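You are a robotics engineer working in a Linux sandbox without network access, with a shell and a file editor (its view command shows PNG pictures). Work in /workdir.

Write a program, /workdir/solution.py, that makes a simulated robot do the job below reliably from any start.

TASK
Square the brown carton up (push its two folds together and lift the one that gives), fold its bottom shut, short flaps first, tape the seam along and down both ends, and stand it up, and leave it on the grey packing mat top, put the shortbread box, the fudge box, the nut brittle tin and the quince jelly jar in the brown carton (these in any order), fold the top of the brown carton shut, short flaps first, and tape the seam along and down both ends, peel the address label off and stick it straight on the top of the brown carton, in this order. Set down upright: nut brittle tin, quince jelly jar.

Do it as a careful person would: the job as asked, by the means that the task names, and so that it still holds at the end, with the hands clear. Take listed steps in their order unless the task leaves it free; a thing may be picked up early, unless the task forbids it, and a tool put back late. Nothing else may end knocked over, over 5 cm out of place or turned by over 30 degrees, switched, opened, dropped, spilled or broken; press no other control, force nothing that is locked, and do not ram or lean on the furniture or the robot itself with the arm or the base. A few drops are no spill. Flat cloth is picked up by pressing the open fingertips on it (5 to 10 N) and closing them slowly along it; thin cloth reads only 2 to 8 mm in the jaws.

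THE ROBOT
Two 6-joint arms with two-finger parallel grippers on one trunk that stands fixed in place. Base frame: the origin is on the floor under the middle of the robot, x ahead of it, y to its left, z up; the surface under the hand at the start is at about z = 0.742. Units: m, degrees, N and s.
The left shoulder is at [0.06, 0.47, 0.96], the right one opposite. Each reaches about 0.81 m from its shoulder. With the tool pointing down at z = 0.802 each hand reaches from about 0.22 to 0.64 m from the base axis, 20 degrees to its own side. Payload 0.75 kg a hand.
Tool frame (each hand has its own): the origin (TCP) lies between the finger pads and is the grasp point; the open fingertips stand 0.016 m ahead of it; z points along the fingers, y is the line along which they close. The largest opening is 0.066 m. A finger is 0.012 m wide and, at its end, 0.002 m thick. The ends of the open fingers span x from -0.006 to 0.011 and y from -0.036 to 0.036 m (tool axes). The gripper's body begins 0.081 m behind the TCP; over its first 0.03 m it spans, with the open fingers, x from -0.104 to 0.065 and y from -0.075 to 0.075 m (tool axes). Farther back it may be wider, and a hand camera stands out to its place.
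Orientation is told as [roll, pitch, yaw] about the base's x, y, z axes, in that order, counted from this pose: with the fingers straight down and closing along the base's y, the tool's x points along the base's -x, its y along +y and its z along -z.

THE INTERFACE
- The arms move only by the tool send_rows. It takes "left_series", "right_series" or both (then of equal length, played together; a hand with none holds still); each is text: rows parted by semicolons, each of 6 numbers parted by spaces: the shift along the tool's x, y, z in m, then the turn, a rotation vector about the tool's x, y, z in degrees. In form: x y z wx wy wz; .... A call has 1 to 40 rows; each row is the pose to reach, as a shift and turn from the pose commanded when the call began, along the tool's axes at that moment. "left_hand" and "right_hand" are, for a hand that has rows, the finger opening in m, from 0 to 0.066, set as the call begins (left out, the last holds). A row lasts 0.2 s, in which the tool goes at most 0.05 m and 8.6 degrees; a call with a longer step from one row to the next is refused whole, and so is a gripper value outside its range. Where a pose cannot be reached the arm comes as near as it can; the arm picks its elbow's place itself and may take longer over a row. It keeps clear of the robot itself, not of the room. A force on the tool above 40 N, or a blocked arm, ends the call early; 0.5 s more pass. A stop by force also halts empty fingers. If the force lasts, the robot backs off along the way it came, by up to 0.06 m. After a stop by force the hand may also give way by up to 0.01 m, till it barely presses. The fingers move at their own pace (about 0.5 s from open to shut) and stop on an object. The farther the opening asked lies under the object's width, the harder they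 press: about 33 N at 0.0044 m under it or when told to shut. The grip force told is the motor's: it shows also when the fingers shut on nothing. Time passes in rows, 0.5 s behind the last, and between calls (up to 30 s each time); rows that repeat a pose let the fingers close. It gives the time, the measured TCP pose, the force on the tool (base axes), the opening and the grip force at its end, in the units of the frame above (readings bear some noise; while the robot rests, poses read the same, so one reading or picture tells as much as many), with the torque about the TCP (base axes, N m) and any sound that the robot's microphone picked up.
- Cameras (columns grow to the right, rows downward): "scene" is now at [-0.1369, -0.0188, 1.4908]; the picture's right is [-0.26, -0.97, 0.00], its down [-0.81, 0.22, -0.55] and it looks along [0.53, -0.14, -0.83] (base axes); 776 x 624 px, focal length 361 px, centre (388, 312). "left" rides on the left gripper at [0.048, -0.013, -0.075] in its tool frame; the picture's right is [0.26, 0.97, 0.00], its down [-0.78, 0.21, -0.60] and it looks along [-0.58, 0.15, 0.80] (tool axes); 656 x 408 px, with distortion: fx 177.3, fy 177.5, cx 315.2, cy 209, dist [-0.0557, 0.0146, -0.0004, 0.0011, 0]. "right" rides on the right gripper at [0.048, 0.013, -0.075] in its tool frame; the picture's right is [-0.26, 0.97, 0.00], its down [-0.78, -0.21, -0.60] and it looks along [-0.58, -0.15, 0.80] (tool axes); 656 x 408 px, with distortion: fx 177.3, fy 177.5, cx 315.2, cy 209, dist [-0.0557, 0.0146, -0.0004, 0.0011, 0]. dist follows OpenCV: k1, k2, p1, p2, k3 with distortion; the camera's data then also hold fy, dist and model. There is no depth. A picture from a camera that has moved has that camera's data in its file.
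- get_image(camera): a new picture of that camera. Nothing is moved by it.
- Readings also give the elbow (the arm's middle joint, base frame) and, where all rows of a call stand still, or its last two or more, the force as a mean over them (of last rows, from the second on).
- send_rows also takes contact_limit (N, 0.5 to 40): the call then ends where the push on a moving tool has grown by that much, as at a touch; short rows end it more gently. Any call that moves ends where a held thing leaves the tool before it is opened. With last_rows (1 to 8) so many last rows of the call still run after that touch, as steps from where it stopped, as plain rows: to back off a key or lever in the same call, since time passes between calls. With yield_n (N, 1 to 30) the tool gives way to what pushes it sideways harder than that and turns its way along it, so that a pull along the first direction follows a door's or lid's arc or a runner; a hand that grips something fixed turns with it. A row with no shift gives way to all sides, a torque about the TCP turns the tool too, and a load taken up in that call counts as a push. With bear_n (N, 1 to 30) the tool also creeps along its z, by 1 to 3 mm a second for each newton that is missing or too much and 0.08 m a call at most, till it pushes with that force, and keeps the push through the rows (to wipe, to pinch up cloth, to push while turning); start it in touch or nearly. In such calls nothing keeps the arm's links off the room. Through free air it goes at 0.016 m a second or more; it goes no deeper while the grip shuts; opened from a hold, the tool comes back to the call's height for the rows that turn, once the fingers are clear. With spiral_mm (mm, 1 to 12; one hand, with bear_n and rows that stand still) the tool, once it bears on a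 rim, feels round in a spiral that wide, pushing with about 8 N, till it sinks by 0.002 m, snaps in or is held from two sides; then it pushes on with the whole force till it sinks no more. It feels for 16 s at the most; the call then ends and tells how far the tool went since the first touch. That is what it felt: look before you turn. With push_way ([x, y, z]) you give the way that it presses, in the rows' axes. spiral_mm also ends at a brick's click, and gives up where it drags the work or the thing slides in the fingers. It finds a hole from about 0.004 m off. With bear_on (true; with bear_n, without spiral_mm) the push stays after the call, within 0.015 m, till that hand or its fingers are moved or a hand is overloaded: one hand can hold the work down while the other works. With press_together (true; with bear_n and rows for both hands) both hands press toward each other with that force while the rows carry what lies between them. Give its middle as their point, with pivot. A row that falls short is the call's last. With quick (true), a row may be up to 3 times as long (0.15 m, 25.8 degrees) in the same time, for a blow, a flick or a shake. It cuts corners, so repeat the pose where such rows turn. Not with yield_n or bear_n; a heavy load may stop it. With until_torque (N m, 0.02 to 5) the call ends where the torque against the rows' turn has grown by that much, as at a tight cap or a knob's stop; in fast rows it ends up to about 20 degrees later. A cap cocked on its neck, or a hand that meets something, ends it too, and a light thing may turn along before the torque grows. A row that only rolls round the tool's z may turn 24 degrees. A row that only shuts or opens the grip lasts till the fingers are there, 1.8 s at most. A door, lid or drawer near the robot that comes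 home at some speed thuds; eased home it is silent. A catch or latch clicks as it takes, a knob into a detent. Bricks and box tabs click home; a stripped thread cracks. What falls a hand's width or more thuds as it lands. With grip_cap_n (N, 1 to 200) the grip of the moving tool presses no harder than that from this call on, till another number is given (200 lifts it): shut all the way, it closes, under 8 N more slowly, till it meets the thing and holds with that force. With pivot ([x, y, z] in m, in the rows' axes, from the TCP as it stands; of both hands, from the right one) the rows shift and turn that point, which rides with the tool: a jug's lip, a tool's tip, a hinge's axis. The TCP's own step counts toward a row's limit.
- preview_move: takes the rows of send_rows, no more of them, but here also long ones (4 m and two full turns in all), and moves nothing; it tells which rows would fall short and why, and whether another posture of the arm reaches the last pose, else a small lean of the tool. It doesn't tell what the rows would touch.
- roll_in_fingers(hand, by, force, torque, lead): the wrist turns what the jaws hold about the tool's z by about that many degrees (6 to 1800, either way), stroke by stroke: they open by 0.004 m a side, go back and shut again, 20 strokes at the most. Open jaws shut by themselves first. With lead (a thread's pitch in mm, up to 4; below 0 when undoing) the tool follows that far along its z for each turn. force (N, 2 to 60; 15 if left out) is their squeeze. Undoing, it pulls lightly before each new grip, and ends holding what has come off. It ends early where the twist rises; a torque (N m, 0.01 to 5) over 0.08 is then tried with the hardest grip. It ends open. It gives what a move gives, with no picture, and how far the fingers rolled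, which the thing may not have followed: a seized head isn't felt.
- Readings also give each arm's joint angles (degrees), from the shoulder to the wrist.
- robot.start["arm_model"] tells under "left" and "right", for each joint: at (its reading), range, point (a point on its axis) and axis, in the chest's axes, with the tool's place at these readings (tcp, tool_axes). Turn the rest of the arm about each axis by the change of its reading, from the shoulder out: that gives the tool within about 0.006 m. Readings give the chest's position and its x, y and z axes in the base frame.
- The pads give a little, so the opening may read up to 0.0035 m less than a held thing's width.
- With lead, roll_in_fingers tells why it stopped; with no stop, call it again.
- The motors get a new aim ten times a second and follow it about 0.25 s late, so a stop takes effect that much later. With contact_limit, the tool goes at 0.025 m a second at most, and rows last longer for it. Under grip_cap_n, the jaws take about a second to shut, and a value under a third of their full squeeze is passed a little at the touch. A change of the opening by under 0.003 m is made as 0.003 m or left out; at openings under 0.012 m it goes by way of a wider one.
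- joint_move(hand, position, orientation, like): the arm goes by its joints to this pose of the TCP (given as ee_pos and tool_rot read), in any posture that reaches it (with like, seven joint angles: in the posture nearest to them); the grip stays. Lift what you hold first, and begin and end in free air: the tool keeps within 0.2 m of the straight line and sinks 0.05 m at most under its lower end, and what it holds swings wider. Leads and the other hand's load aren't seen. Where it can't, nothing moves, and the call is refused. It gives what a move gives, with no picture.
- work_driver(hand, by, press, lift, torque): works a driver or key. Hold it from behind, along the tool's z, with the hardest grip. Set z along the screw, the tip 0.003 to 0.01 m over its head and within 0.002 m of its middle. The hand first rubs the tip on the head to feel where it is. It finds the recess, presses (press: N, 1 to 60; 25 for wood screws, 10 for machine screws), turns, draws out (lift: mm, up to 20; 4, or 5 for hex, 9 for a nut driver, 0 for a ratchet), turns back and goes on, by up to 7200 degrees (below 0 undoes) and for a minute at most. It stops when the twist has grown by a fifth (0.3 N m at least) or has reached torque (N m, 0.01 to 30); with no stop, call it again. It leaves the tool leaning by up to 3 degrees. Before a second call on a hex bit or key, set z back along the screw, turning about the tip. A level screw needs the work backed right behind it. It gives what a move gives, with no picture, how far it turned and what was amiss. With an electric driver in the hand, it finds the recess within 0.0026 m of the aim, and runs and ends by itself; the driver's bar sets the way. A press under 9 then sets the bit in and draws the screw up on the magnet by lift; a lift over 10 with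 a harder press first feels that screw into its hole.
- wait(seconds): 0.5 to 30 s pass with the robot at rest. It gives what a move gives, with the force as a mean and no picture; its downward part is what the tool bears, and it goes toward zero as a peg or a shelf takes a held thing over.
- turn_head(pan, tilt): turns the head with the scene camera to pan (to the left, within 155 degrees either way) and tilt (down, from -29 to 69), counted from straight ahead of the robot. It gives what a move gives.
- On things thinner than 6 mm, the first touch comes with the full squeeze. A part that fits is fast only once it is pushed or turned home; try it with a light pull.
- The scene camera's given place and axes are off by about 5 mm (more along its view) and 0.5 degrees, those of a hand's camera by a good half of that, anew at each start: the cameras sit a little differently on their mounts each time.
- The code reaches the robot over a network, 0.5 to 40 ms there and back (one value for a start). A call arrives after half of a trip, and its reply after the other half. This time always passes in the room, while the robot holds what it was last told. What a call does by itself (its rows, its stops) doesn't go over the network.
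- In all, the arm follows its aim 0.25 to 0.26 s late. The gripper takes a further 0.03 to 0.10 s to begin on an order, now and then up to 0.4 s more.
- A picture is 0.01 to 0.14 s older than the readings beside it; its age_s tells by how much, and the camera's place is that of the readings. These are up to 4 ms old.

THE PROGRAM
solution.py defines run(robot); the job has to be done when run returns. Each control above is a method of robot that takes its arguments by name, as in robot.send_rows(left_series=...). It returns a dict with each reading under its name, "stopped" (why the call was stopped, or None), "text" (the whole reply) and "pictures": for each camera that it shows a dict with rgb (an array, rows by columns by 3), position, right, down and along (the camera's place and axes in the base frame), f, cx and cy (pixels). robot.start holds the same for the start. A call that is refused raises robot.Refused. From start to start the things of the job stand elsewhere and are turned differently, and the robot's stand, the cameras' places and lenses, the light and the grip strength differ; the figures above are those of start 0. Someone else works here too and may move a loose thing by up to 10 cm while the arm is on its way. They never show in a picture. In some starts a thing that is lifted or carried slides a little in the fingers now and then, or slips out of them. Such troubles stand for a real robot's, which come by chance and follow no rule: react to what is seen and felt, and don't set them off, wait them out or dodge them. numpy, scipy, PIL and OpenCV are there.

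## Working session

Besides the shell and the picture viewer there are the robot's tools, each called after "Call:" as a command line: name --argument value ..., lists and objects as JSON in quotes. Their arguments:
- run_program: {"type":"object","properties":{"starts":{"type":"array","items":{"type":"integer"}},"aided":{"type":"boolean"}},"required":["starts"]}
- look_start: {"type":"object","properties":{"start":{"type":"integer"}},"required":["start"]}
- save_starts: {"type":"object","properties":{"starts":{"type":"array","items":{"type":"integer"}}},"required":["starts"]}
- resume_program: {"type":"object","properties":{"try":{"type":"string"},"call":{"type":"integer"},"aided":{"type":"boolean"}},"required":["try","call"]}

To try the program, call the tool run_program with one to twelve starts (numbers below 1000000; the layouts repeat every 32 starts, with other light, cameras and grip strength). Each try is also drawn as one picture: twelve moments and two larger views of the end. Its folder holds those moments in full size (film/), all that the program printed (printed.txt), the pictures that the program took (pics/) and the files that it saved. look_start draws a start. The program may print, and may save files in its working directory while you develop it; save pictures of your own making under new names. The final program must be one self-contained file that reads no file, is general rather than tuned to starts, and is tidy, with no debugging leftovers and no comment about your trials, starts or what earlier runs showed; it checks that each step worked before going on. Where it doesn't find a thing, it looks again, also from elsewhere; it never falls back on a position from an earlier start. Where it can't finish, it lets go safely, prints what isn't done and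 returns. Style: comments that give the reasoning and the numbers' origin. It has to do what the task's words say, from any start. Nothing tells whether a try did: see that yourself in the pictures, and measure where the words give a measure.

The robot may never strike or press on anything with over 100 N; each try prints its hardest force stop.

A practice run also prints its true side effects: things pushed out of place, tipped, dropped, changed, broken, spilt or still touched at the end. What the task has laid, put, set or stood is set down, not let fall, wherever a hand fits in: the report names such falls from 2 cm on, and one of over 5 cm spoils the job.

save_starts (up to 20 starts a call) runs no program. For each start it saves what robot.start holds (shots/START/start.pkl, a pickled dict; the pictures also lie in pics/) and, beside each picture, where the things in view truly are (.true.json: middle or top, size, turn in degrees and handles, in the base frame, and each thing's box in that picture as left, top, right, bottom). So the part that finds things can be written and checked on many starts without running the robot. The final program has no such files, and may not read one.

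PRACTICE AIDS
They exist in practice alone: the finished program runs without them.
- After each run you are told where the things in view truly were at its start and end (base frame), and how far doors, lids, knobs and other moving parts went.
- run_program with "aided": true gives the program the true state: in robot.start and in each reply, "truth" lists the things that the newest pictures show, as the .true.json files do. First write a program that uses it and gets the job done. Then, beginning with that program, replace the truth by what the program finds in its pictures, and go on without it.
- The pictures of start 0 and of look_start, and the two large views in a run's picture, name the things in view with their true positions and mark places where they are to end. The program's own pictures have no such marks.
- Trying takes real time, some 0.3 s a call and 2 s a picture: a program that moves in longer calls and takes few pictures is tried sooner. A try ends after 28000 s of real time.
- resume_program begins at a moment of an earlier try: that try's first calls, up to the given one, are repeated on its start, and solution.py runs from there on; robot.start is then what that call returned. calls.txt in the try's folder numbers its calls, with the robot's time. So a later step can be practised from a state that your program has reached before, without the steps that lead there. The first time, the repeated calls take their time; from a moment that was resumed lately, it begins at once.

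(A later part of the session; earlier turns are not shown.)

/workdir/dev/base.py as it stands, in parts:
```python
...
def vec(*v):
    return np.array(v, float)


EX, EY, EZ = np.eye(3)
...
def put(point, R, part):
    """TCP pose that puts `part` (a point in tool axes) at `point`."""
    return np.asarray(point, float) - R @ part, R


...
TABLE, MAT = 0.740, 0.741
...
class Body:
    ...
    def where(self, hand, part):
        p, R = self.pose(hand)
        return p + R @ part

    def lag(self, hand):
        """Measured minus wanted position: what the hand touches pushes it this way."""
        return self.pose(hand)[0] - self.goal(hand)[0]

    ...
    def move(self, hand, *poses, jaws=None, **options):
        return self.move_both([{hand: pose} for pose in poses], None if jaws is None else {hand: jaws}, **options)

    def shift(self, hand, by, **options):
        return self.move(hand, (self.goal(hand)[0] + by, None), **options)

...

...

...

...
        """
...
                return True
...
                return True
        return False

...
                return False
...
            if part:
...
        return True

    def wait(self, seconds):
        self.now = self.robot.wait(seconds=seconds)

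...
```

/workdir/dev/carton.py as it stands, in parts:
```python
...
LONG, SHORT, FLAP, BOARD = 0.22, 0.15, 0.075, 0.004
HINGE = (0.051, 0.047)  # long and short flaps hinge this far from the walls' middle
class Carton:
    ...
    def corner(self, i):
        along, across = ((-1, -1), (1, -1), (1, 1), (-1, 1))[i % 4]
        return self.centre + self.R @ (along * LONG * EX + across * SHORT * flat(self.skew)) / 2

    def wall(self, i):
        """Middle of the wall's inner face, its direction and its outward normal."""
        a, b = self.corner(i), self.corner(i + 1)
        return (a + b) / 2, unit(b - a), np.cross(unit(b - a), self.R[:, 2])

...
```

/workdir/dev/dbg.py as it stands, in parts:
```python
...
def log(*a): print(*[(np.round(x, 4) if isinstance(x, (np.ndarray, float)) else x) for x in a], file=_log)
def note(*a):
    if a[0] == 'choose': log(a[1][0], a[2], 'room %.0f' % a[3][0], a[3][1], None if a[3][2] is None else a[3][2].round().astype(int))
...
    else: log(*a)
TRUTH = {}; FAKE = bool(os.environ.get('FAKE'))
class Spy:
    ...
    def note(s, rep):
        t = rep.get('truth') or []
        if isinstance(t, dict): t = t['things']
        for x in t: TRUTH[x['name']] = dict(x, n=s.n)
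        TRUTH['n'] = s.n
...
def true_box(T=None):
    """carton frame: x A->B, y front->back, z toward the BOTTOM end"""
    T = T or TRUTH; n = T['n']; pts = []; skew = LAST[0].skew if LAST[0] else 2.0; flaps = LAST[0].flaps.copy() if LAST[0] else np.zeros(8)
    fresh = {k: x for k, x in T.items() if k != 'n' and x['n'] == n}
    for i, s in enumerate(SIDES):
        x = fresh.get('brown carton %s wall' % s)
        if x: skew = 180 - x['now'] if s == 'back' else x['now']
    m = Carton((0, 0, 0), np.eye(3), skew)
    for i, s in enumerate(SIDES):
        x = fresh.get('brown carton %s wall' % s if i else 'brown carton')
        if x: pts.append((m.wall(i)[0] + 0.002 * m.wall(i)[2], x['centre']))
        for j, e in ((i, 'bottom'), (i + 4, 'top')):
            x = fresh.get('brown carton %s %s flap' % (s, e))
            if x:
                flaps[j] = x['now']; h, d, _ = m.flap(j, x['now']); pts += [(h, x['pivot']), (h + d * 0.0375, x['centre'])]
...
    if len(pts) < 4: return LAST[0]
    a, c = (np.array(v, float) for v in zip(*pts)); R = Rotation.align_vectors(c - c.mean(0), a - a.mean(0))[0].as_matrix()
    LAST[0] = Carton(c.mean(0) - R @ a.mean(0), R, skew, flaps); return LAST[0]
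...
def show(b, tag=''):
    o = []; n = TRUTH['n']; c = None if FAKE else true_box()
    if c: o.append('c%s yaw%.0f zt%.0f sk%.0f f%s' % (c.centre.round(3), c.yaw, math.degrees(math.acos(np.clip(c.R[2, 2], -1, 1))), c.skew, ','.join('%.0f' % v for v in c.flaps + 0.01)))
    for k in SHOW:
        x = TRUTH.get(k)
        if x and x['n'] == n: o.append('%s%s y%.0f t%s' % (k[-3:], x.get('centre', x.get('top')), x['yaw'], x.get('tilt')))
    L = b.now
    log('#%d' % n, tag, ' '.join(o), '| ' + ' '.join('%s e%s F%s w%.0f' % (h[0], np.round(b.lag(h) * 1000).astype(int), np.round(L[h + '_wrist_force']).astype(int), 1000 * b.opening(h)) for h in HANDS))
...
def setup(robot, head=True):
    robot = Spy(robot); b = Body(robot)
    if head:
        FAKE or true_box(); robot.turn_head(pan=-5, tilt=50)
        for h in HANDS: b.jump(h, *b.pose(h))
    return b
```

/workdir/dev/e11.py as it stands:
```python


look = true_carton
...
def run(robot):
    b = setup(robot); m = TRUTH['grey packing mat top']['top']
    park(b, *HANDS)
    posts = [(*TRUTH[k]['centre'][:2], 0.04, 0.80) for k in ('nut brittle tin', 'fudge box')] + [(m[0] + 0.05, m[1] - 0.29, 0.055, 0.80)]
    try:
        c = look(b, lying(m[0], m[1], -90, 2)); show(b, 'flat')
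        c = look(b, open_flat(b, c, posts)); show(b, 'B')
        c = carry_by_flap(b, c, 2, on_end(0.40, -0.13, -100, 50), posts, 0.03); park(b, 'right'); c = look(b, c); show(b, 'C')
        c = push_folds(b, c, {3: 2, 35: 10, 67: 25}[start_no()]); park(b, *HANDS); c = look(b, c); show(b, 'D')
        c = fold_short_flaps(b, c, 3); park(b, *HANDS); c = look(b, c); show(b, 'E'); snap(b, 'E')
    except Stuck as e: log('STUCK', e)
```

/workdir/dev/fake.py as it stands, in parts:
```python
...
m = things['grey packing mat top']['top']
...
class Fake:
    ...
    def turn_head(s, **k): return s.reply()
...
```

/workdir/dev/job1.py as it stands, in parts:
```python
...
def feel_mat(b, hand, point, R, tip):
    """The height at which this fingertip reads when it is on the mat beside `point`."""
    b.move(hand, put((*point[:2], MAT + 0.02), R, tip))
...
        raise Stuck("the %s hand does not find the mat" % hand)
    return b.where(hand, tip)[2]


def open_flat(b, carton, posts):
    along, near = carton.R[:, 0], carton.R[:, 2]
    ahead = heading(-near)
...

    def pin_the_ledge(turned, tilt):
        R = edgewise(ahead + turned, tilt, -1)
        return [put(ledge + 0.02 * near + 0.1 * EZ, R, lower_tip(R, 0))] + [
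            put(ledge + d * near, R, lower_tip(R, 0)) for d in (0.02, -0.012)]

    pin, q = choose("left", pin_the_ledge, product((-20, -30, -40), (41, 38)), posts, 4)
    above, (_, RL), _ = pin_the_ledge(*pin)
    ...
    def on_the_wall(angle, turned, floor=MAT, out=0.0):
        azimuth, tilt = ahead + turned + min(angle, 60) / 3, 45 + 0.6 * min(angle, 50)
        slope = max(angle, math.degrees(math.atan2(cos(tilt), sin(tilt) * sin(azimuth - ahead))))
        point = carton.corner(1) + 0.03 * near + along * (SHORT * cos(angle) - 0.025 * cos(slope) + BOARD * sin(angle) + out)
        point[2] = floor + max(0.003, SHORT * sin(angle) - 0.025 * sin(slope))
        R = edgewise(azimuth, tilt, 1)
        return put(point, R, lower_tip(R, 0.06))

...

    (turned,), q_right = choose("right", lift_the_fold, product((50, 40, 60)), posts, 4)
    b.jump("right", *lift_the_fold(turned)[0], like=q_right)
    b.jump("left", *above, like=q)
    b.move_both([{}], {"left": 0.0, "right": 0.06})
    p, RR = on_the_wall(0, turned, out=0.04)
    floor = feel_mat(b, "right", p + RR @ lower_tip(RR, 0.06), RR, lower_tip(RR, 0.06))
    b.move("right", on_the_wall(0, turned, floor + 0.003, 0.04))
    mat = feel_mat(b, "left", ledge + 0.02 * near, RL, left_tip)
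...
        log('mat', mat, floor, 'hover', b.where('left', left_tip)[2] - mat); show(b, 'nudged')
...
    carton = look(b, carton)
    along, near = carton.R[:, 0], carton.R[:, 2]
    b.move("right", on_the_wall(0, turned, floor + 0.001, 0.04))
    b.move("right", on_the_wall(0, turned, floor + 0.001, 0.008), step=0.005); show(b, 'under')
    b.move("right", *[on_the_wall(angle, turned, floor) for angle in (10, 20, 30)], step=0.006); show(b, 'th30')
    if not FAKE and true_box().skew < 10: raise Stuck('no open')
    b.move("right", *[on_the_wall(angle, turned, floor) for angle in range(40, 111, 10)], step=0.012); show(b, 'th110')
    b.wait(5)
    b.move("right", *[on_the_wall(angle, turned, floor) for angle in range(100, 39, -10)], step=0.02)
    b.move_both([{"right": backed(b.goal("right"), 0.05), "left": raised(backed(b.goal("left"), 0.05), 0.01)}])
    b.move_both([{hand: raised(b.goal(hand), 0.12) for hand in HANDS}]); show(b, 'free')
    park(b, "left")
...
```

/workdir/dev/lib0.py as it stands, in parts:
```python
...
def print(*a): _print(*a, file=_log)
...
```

```bash
cd /workdir && python3 - <<'E'
s=open('dev/base.py').read()
a=s.index('    def touch(self'); e=s.index('    def wait(self')
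s=s[:a]+'''    def force(self, hand):
        return vec(*self.now[hand + "_wrist_force"])

    def press(self, hand, way, most, give=0.009):
        """Creep along `way` until the hand stays `give` behind or bears 18 N; False if nothing is met.

        Friction alone leaves a hand up to 5 mm behind and shows as up to 12 N, so less proves nothing.
        """
        for _ in range(math.ceil(most / 0.004)):
            if not self.shift(hand, 0.004 * way):
                return True
            if -self.lag(hand) @ way > give or -self.force(hand) @ way > 18:
                return True
        return False

    def glide(self, hand, by, step=0.005):
        """Move level in short steps, trimming the height after each: good to about a millimetre."""
        parts = math.ceil(np.linalg.norm(by) / step)
        for part in range(parts):
            if not self.shift(hand, by / parts):
                return False
            note('glide', np.round(self.lag(hand) * 1000, 1))
            if part:
                self.arm[hand].trim = self.arm[hand].trim - 0.6 * self.lag(hand)[2] * EZ
        return True

'''+s[e:]
open('dev/base.py','w').write(s)
s=open('dev/job1.py').read()
s=s.replace('''    b.move(hand, put((*point[:2], MAT + 0.02), R, tip))
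    b.move(hand, put((*point[:2], MAT + 0.008), R, tip), step=0.006)
    if not b.touch(hand, -EZ, 0.03):''','''    b.move(hand, put((*point[:2], MAT + 0.02), R, tip))
    b.move(hand, put((*point[:2], MAT + 0.004), R, tip), step=0.006)
    if not b.press(hand, -EZ, 0.03):''')
a=s.index('    mat = feel_mat(b, "left"'); e=s.index('    carton = look(b, carton)')
s=s[:a]+'''    mat = feel_mat(b, "left", ledge + 0.02 * near, RL, left_tip)
    height = 0.0075
    for attempt in range(4):
        b.move("left", put((*(ledge + 0.03 * near)[:2], mat + height), RL, left_tip), step=0.01)
        b.glide("left", -0.042 * near)
        log('mat', mat, floor, 'hover', b.where('left', left_tip)[2] - mat); show(b, 'nudged')
        b.move("left", put((*(ledge - 0.015 * near)[:2], mat - 0.01), RL, left_tip), step=0.005)
        level = b.where('left', left_tip)[2] - mat
        log('ledge', level); show(b, 'pin')
        if FAKE or 0.0015 < level < 0.006: break
        height += 0.002 if level < 0.0015 else -0.002
        b.shift("left", 0.035 * EZ)
        b.shift("left", 0.04 * near)
        carton = look(b, carton); along, near = carton.R[:, 0], carton.R[:, 2]
        ledge = carton.corner(0) + PIN_AT * along + (HINGE[0] + FLAP) * near
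'''+s[e:]
s=s.replace("carton.corner(0) + 0.07 * along","carton.corner(0) + PIN_AT * along")
s=s.replace("floor + 0.001, 0.04))\n    b.move(\"right\", on_the_wall(0, turned, floor + 0.001, 0.008)","floor + 0.001, 0.04))\n    b.move(\"right\", on_the_wall(0, turned, floor + 0.001, 0.008)")
open('dev/job1.py','w').write(s)
s=open('dev/dbg.py').read()
s=s.replace("    if len(pts) < 4: return LAST[0]","""    x = fresh.get('brown carton inside')
    if len(pts) < 4: return LAST[0]""")
s=s.replace("""        robot.turn_head(pan=-5, tilt=50)
""","""        true_box(); robot.turn_head(pan=-5, tilt=50)
""").replace("        true_box(); robot","        FAKE or true_box(); robot")
s=s.replace("    else: log(*a)\n","    elif a[0] == 'glide': print(a[1][2], end=' ', file=_log)\n    else: log(*a)\n")
open('dev/dbg.py','w').write(s)
E
sed -i 's/^look = true_carton/look = true_carton\nPIN_AT = {3: 0.07, 35: 0.10, 67: 0.13}[start_no()]/' dev/e11.py
./mk job1 e11 && python3 dev/fake.py 3 && python3 dev/fake.py 67; grep -c . runs/021_start3/calls.txt; python3 - <<'E'
import json,glob
print(sorted(glob.glob('/workdir/runs/021_start3/pics/*')))
E
```

```text
fake 3 ok: calls 68 time 110
fake 67 ok: calls 68 time 133
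6
['/workdir/runs/021_start3/pics/000_left.json', '/workdir/runs/021_start3/pics/000_left.png', '/workdir/runs/021_start3/pics/000_right.json', '/workdir/runs/021_start3/pics/000_right.png', '/workdir/runs/021_start3/pics/000_scene.json', '/workdir/runs/021_start3/pics/000_scene.png', '/workdir/runs/021_start3/pics/007_scene.json', '/workdir/runs/021_start3/pics/007_scene.png']
```

```bash
cd /workdir && python3 - <<'E'
s=open('dev/dbg.py').read()
s=s.replace("pts += [(h, x['pivot']), (h + d * 0.0375, x['centre'])]","pts += [(h, x['pivot']), (h + d * 0.0375, x['centre']), (h + m.wall(i)[1] * (0.1 if j > 3 else -0.1), vec(*x['pivot']) + 0.1 * vec(*x['axis']))]")
s=s.replace("""    x = fresh.get('brown carton inside')
    if len(pts) < 4""","    if len(pts) < 3")
open('dev/dbg.py','w').write(s)
E
./mk job1 e11 && python3 dev/fake.py 35
```

```text
fake 35 ok: calls 68 time 118
```

Call:
run_program --starts '[3,35,67]' --aided true

```text
start 3: the program ran to its end; ended at 36 s after 35 calls; force stops 0; side effects: parcel left bottom is still touched; picture: runs/022_start3/film.png
truly, at the start (base frame, m): grey packing mat top top [0.46, -0.11, 0.741], turned -90.0 degrees; shortbread box middle [0.375, 0.25, 0.76], turned -2.0 degrees; brown carton inside top [0.415, -0.035, 0.82], turned -90.0 degrees; fudge box middle [0.316, 0.156, 0.758], turned 25.0 degrees; nut brittle tin middle [0.424, 0.127, 0.771], turned -161.0 degrees; quince jelly jar middle [0.48, 0.274, 0.769], turned -54.0 degrees; address label middle [0.58, 0.2, 0.815], turned -90.0 degrees; brown carton front bottom flap middle [0.371, -0.035, 0.743], turned to 0.0 degrees (shut 90.0, open 0.0); brown carton left bottom flap middle [0.375, 0.0, 0.75], turned to 0.0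 degrees (shut 90.0, open 0.0); brown carton back bottom flap middle [0.371, -0.185, 0.752], turned to 0.0 degrees (shut 90.0, open 0.0); brown carton left wall middle [0.46, 0.0, 0.75], turned to 2.0 degrees (shut 90.0, open 0.0); brown carton back wall middle [0.46, -0.185, 0.752], turned to 178.0 degrees (shut 90.0, open 0.0); label feeder middle [0.606, 0.2, 0.777], turned -90.0 degrees; brown carton left top flap middle [0.545, 0.0, 0.75], turned to 0.0 degrees (shut 90.0, open 0.0); brown carton front top flap middle [0.549, -0.035, 0.743], turned to 0.0 degrees (shut 90.0, open 0.0); brown carton back top flap middle [0.549, -0.185, 0.752], turned to 0.0 degrees (shut 90.0, open 0.0)
truly, at the end (base frame, m): grey packing mat top top [0.46, -0.11, 0.741], turned -90.0 degrees; shortbread box middle [0.375, 0.25, 0.76], turned -2.0 degrees; brown carton inside top [0.421, -0.043, 0.82], turned -90.0 degrees; fudge box middle [0.316, 0.156, 0.758], turned 25.0 degrees; nut brittle tin middle [0.424, 0.127, 0.771], turned -161.0 degrees; quince jelly jar middle [0.48, 0.274, 0.769], turned -54.0 degrees; address label middle [0.58, 0.2, 0.815], turned -90.0 degrees; brown carton left bottom flap middle [0.38, -0.008, 0.749], turned to 0.6 degrees (shut 90.0, open 0.0); brown carton front bottom flap middle [0.377, -0.043, 0.743], turned to -0.1 degrees (shut 90.0, open 0.0); brown carton right wall middle [0.466, -0.228, 0.746], turned to 2.0 degrees (shut 90.0, open 0.0); brown carton back wall middle [0.466, -0.193, 0.752], turned to 178.0 degrees (shut 90.0, open 0.0); brown carton left wall middle [0.465, -0.008, 0.75], turned to 2.0 degrees (shut 90.0, open 0.0); brown carton back bottom flap middle [0.377, -0.193, 0.752], turned to 0.0 degrees (shut 90.0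, open 0.0); brown carton right top flap middle [0.551, -0.228, 0.746], turned to -0.0 degrees (shut 90.0, open 0.0); red tape gun middle [0.479, -0.413, 0.769], turned 5.0 degrees; brown carton back top flap middle [0.555, -0.192, 0.752], turned to 0.0 degrees (shut 90.0, open 0.0)
truly, parts that move: brown carton front bottom flap turns from 90 (shut) to 0 (open) degrees: 0 at the start, -0.1 to 0 on the way, -0.1 at the end; brown carton left bottom flap turns from 90 (shut) to 0 (open) degrees: 0 at the start, 0 to 0.6 on the way, 0.6 at the end; brown carton back bottom flap turns from 90 (shut) to 0 (open) degrees: 0 at the start, 0 to 0 on the way, 0 at the end; brown carton left wall turns from 90 (shut) to 0 (open) degrees: 2 at the start, 2 to 2 on the way, 2 at the end; brown carton back wall turns from 90 (shut) to 0 (open) degrees: 178 at the start, 178 to 178 on the way, 178 at the end; brown carton left top flap turns from 90 (shut) to 0 (open) degrees: 0 at the start, 0 to 0 on the way, 0 at the end; brown carton front top flap turns from 90 (shut) to 0 (open) degrees: 0 at the start, 0 to 0 on the way, 0 at the end; brown carton back top flap turns from 90 (shut) to 0 (open) degrees: 0 at the start, 0 to 0 on the way, 0 at the end

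start 35: the program crashed; ended at 6 s after 7 calls; force stops 0; side effects: none; picture: runs/022_start35/film.png
truly, at the start (base frame, m): brown carton middle [0.46, -0.035, 0.743], turned -90.0 degrees; grey packing mat top top [0.46, -0.11, 0.741], turned -90.0 degrees; shortbread box middle [0.375, 0.25, 0.76], turned -2.0 degrees; brown carton inside top [0.415, -0.035, 0.82], turned -90.0 degrees; fudge box middle [0.316, 0.156, 0.758], turned 25.0 degrees; nut brittle tin middle [0.424, 0.127, 0.771], turned -161.0 degrees; quince jelly jar middle [0.48, 0.274, 0.769], turned -54.0 degrees; address label middle [0.58, 0.2, 0.815], turned -90.0 degrees; brown carton front bottom flap middle [0.371, -0.035, 0.743], turned to 0.0 degrees (shut 90.0, open 0.0); brown carton left bottom flap middle [0.375, 0.0, 0.75], turned to 0.0 degrees (shut 90.0, open 0.0); brown carton back bottom flap middle [0.371, -0.185, 0.752], turned to 0.0 degrees (shut 90.0, open 0.0); brown carton left wall middle [0.46, 0.0, 0.75], turned to 2.0 degrees (shut 90.0, open 0.0); brown carton back wall middle [0.46, -0.185, 0.752], turned to 178.0 degrees (shut 90.0, open 0.0); brown carton left top flap middle [0.545, 0.0, 0.75], turned to 0.0 degrees (shut 90.0, open 0.0); brown carton front top flap middle [0.549, -0.035, 0.743], turned to 0.0 degrees (shut 90.0, open 0.0); brown carton back top flap middle [0.549, -0.185, 0.752], turned to 0.0 degrees (shut 90.0, open 0.0)
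truly, at the end (base frame, m): brown carton middle [0.46, -0.035, 0.743], turned -90.0 degrees; grey packing mat top top [0.46, -0.11, 0.741], turned -90.0 degrees; shortbread box middle [0.375, 0.25, 0.76], turned -2.0 degrees; brown carton inside top [0.415, -0.035, 0.82], turned -90.0 degrees; fudge box middle [0.316, 0.156, 0.758], turned 25.0 degrees; nut brittle tin middle [0.424, 0.127, 0.771], turned -161.0 degrees; quince jelly jar middle [0.48, 0.274, 0.769], turned -54.0 degrees; address label middle [0.58, 0.2, 0.815], turned -90.0 degrees; red tape gun middle [0.479, -0.413, 0.769], turned 5.0 degrees; brown carton back bottom flap middle [0.371, -0.185, 0.752], turned to 0.0 degrees (shut 90.0, open 0.0); yellow dot key middle [0.321, -0.705, 0.749], turned 0.0 degrees; blue dot key middle [0.38, -0.705, 0.749], turned 0.0 degrees; brown carton back wall middle [0.46, -0.185, 0.752], turned to 178.0 degrees (shut 90.0, open 0.0); pink dot key middle [0.425, -0.705, 0.749], turned 0.0 degrees; label feeder middle [0.606, 0.2, 0.777], turned -90.0 degrees
truly, parts that move: brown carton front bottom flap turns from 90 (shut) to 0 (open) degrees: 0 at the start, 0 to 0 on the way, 0 at the end; brown carton left bottom flap turns from 90 (shut) to 0 (open) degrees: 0 at the start, 0 to 0 on the way, 0 at the end; brown carton back bottom flap turns from 90 (shut) to 0 (open) degrees: 0 at the start, 0 to 0 on the way, 0 at the end; brown carton left wall turns from 90 (shut) to 0 (open) degrees: 2 at the start, 2 to 2 on the way, 2 at the end; brown carton back wall turns from 90 (shut) to 0 (open) degrees: 178 at the start, 178 to 178 on the way, 178 at the end; brown carton left top flap turns from 90 (shut) to 0 (open) degrees: 0 at the start, 0 to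 0 on the way, 0 at the end; brown carton front top flap turns from 90 (shut) to 0 (open) degrees: 0 at the start, 0 to 0 on the way, 0 at the end; brown carton back top flap turns from 90 (shut) to 0 (open) degrees: 0 at the start, 0 to 0 on the way, 0 at the end
Traceback (most recent call last):
  File "solution.py", line 744, in run
    c = look(b, open_flat(b, c, posts)); show(b, 'B')
                ~~~~~~~~~^^^^^^^^^^^^^
  File "solution.py", line 591, in open_flat
    b.jump("right", *lift_the_fold(turned)[0], like=q_right)
    ~~~~~~^^^^^^^^^^^^^^^^^^^^^^^^^^^^^^^^^^^^^^^^^^^^^^^^^^
  File "solution.py", line 359, in jump
    self.now = self.robot.joint_move(hand=hand, position=[float(v) for v in p],
               ~~~~~~~~~~~~~~~~~~~~~^^^^^^^^^^^^^^^^^^^^^^^^^^^^^^^^^^^^^^^^^^^
  File "solution.py", line 482, in f
    rep = getattr(s.r, name)(**k); s.n += 1; s.note(rep)
Refused: it found no way there; nothing moved

start 67: the program crashed; ended at 6 s after 7 calls; force stops 0; side effects: none; picture: runs/022_start67/film.png
truly, at the start (base frame, m): brown carton middle [0.46, -0.035, 0.743], turned -90.0 degrees; grey packing mat top top [0.46, -0.11, 0.741], turned -90.0 degrees; shortbread box middle [0.375, 0.25, 0.76], turned -2.0 degrees; brown carton inside top [0.415, -0.035, 0.82], turned -90.0 degrees; fudge box middle [0.316, 0.156, 0.758], turned 25.0 degrees; nut brittle tin middle [0.424, 0.127, 0.771], turned -161.0 degrees; quince jelly jar middle [0.48, 0.274, 0.769], turned -54.0 degrees; address label middle [0.58, 0.2, 0.815], turned -90.0 degrees; brown carton back bottom flap middle [0.371, -0.185, 0.752], turned to 0.0 degrees (shut 90.0, open 0.0); brown carton front bottom flap middle [0.371, -0.035, 0.743],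 turned to 0.0 degrees (shut 90.0, open 0.0); brown carton left bottom flap middle [0.375, 0.0, 0.75], turned to 0.0 degrees (shut 90.0, open 0.0); brown carton back wall middle [0.46, -0.185, 0.752], turned to 178.0 degrees (shut 90.0, open 0.0); brown carton left wall middle [0.46, 0.0, 0.75], turned to 2.0 degrees (shut 90.0, open 0.0); brown carton back top flap middle [0.549, -0.185, 0.752], turned to 0.0 degrees (shut 90.0, open 0.0); brown carton front top flap middle [0.549, -0.035, 0.743], turned to 0.0 degrees (shut 90.0, open 0.0); brown carton left top flap middle [0.545, 0.0, 0.75], turned to 0.0 degrees (shut 90.0, open 0.0)
truly, at the end (base frame, m): brown carton middle [0.46, -0.035, 0.743], turned -90.0 degrees; grey packing mat top top [0.46, -0.11, 0.741], turned -90.0 degrees; shortbread box middle [0.375, 0.25, 0.76], turned -2.0 degrees; brown carton inside top [0.415, -0.035, 0.82], turned -90.0 degrees; fudge box middle [0.316, 0.156, 0.758], turned 25.0 degrees; nut brittle tin middle [0.424, 0.127, 0.771], turned -161.0 degrees; quince jelly jar middle [0.48, 0.274, 0.769], turned -54.0 degrees; address label middle [0.58, 0.2, 0.815], turned -90.0 degrees; red tape gun middle [0.479, -0.413, 0.769], turned 5.0 degrees; brown carton back bottom flap middle [0.371, -0.185, 0.752], turned to 0.0 degrees (shut 90.0, open 0.0); yellow dot key middle [0.321, -0.705, 0.749], turned 0.0 degrees; blue dot key middle [0.38, -0.705, 0.749], turned 0.0 degrees; brown carton back wall middle [0.46, -0.185, 0.752], turned to 178.0 degrees (shut 90.0, open 0.0); pink dot key middle [0.425, -0.705, 0.749], turned 0.0 degrees; label feeder middle [0.606, 0.2, 0.777], turned -90.0 degrees
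truly, parts that move: brown carton back bottom flap turns from 90 (shut) to 0 (open) degrees: 0 at the start, 0 to 0 on the way, 0 at the end; brown carton front bottom flap turns from 90 (shut) to 0 (open) degrees: 0 at the start, 0 to 0 on the way, 0 at the end; brown carton left bottom flap turns from 90 (shut) to 0 (open) degrees: 0 at the start, 0 to 0 on the way, 0 at the end; brown carton back wall turns from 90 (shut) to 0 (open) degrees: 178 at the start, 178 to 178 on the way, 178 at the end; brown carton left wall turns from 90 (shut) to 0 (open) degrees: 2 at the start, 2 to 2 on the way, 2 at the end; brown carton back top flap turns from 90 (shut) to 0 (open) degrees: 0 at the start, 0 to 0 on the way, 0 at the end; brown carton front top flap turns from 90 (shut) to 0 (open) degrees: 0 at the start, 0 to 0 on the way, 0 at the end; brown carton left top flap turns from 90 (shut) to 0 (open) degrees: 0 at the start, 0 to 0 on the way, 0 at the end
Traceback (most recent call last):
  File "solution.py", line 744, in run
    c = look(b, open_flat(b, c, posts)); show(b, 'B')
                ~~~~~~~~~^^^^^^^^^^^^^
  File "solution.py", line 591, in open_flat
    b.jump("right", *lift_the_fold(turned)[0], like=q_right)
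    ~~~~~~^^^^^^^^^^^^^^^^^^^^^^^^^^^^^^^^^^^^^^^^^^^^^^^^^^
  File "solution.py", line 359, in jump
    self.now = self.robot.joint_move(hand=hand, position=[float(v) for v in p],
               ~~~~~~~~~~~~~~~~~~~~~^^^^^^^^^^^^^^^^^^^^^^^^^^^^^^^^^^^^^^^^^^^
  File "solution.py", line 482, in f
    rep = getattr(s.r, name)(**k); s.n += 1; s.note(rep)
Refused: it found no way there; nothing moved
```

```bash
cd /workdir && ./lg
```

```text
== runs/022_start3
#6 flat c[ 0.46  -0.11   0.747] yaw-90 zt90 sk2 f0,0,0,0,0,0,0,0 | l e[ 0 -1 -5] F[ 3 -3  2] w66 r e[ 1  0 -3] F[5 1 3] w66
l pin_the_ledge room 1 (-30, 38) [ 71  27 101 -50  32 -10]
r lift_the_fold room 25 (50,) [  10    4  132 -103  -28  -16]
TEXT 20 left hand out of reach, approached as far as the arm can: row 1 (row 1: the arm would meet the robot's body; short by 0.004 m and 0.0 degrees)
6.2 5.3 2.6 0.6 -0.8 -1.7 -2.2 -0.4 -0.9 mat 0.7442 0.7396 hover 0.0067
#30 nudged c[ 0.46  -0.11   0.748] yaw-90 zt90 sk2 f0,0,0,0,0,0,0,0 | l e[-5 -8 -1] F[-2  4  2] w0 r e[-1  0  0] F[ 1  0 -4] w60
ledge 0.0052
#31 pin c[ 0.465 -0.117  0.748] yaw-90 zt90 sk2 f-0,0,0,1,0,0,0,0 | l e[ -2 -16  15] F[-5  9 18] w0 r e[-1  0  0] F[ 1 -1 -3] w60
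#34 under c[ 0.465 -0.118  0.748] yaw-90 zt90 sk2 f-0,0,0,1,0,0,0,0 | l e[ -2 -16  15] F[-5  9 18] w0 r e[5 1 9] F[-4 -2  2] w60
#35 th30 c[ 0.466 -0.118  0.748] yaw-90 zt90 sk2 f-0,0,0,1,0,0,0,0 | l e[ -2 -16  15] F[-4  7 17] w0 r e[ 3  1 11] F[ 4  1 -4] w60
STUCK no open
== runs/022_start35
#6 flat c[ 0.46  -0.11   0.748] yaw-90 zt90 sk2 f0,0,0,0,0,0,0,0 | l e[ 1  0 -5] F[ 3 -2  2] w66 r e[ 1  1 -3] F[4 0 3] w66
l pin_the_ledge room 1 (-30, 38) [ 72  31  94 -47  35 -14]
r lift_the_fold room 25 (50,) [  10    4  132 -103  -28  -16]
== runs/022_start67
#6 flat c[ 0.46  -0.11   0.748] yaw-90 zt90 sk2 f0,0,0,0,0,0,0,0 | l e[ 1 -1 -5] F[ 3 -2  2] w66 r e[ 1  1 -3] F[4 1 3] w66
l pin_the_ledge room 1 (-30, 38) [ 73  36  85 -43  38 -17]
r lift_the_fold room 25 (50,) [  10    4  132 -103  -28  -16]
```

```bash
cd /workdir; ls; ls dev runs tmp; wc -l dev/*.py
```

```text
__pycache__
dev
lg
mk
pics
runs
shots
solution.py
start0
tmp
dev:
base.py
carton.py
dbg.py
e1.py
e10.py
e11.py
e2.py
e3.py
e4.py
e5.py
e6.py
e7.py
e8.py
e9.py
fake.py
job1.py
kin.py
lib0.py

runs:
003_start1
004_start1
005_start14
006_start14
007_start14
008_start14
009_start3
010_start14
010_start26
010_start3
011_start3
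012_start3
013_start26
013_start3
014_start26
014_start3
014_start58
015_start26
015_start3
015_start58
016_start26
016_start3
017_start26
017_start3
018_start3
018_start35
018_start67
019_start3
019_start35
019_start67
020_start35
021_start3
021_start35
021_start67
022_start3
022_start35
022_start67

tmp:
L.py
an1.py
an2.py
an3.py
an4.py
fake
gun1.py
k1.py
k2.py
lay.png
lay.py
log.txt
m.png
mont.py
tile.py
  409 dev/base.py
   52 dev/carton.py
   73 dev/dbg.py
   16 dev/e1.py
   15 dev/e10.py
   15 dev/e11.py
   11 dev/e2.py
   20 dev/e3.py
   33 dev/e4.py
   24 dev/e5.py
   61 dev/e6.py
   56 dev/e7.py
   37 dev/e8.py
   40 dev/e9.py
   41 dev/fake.py
  199 dev/job1.py
   34 dev/kin.py
   83 dev/lib0.py
 1219 total
```

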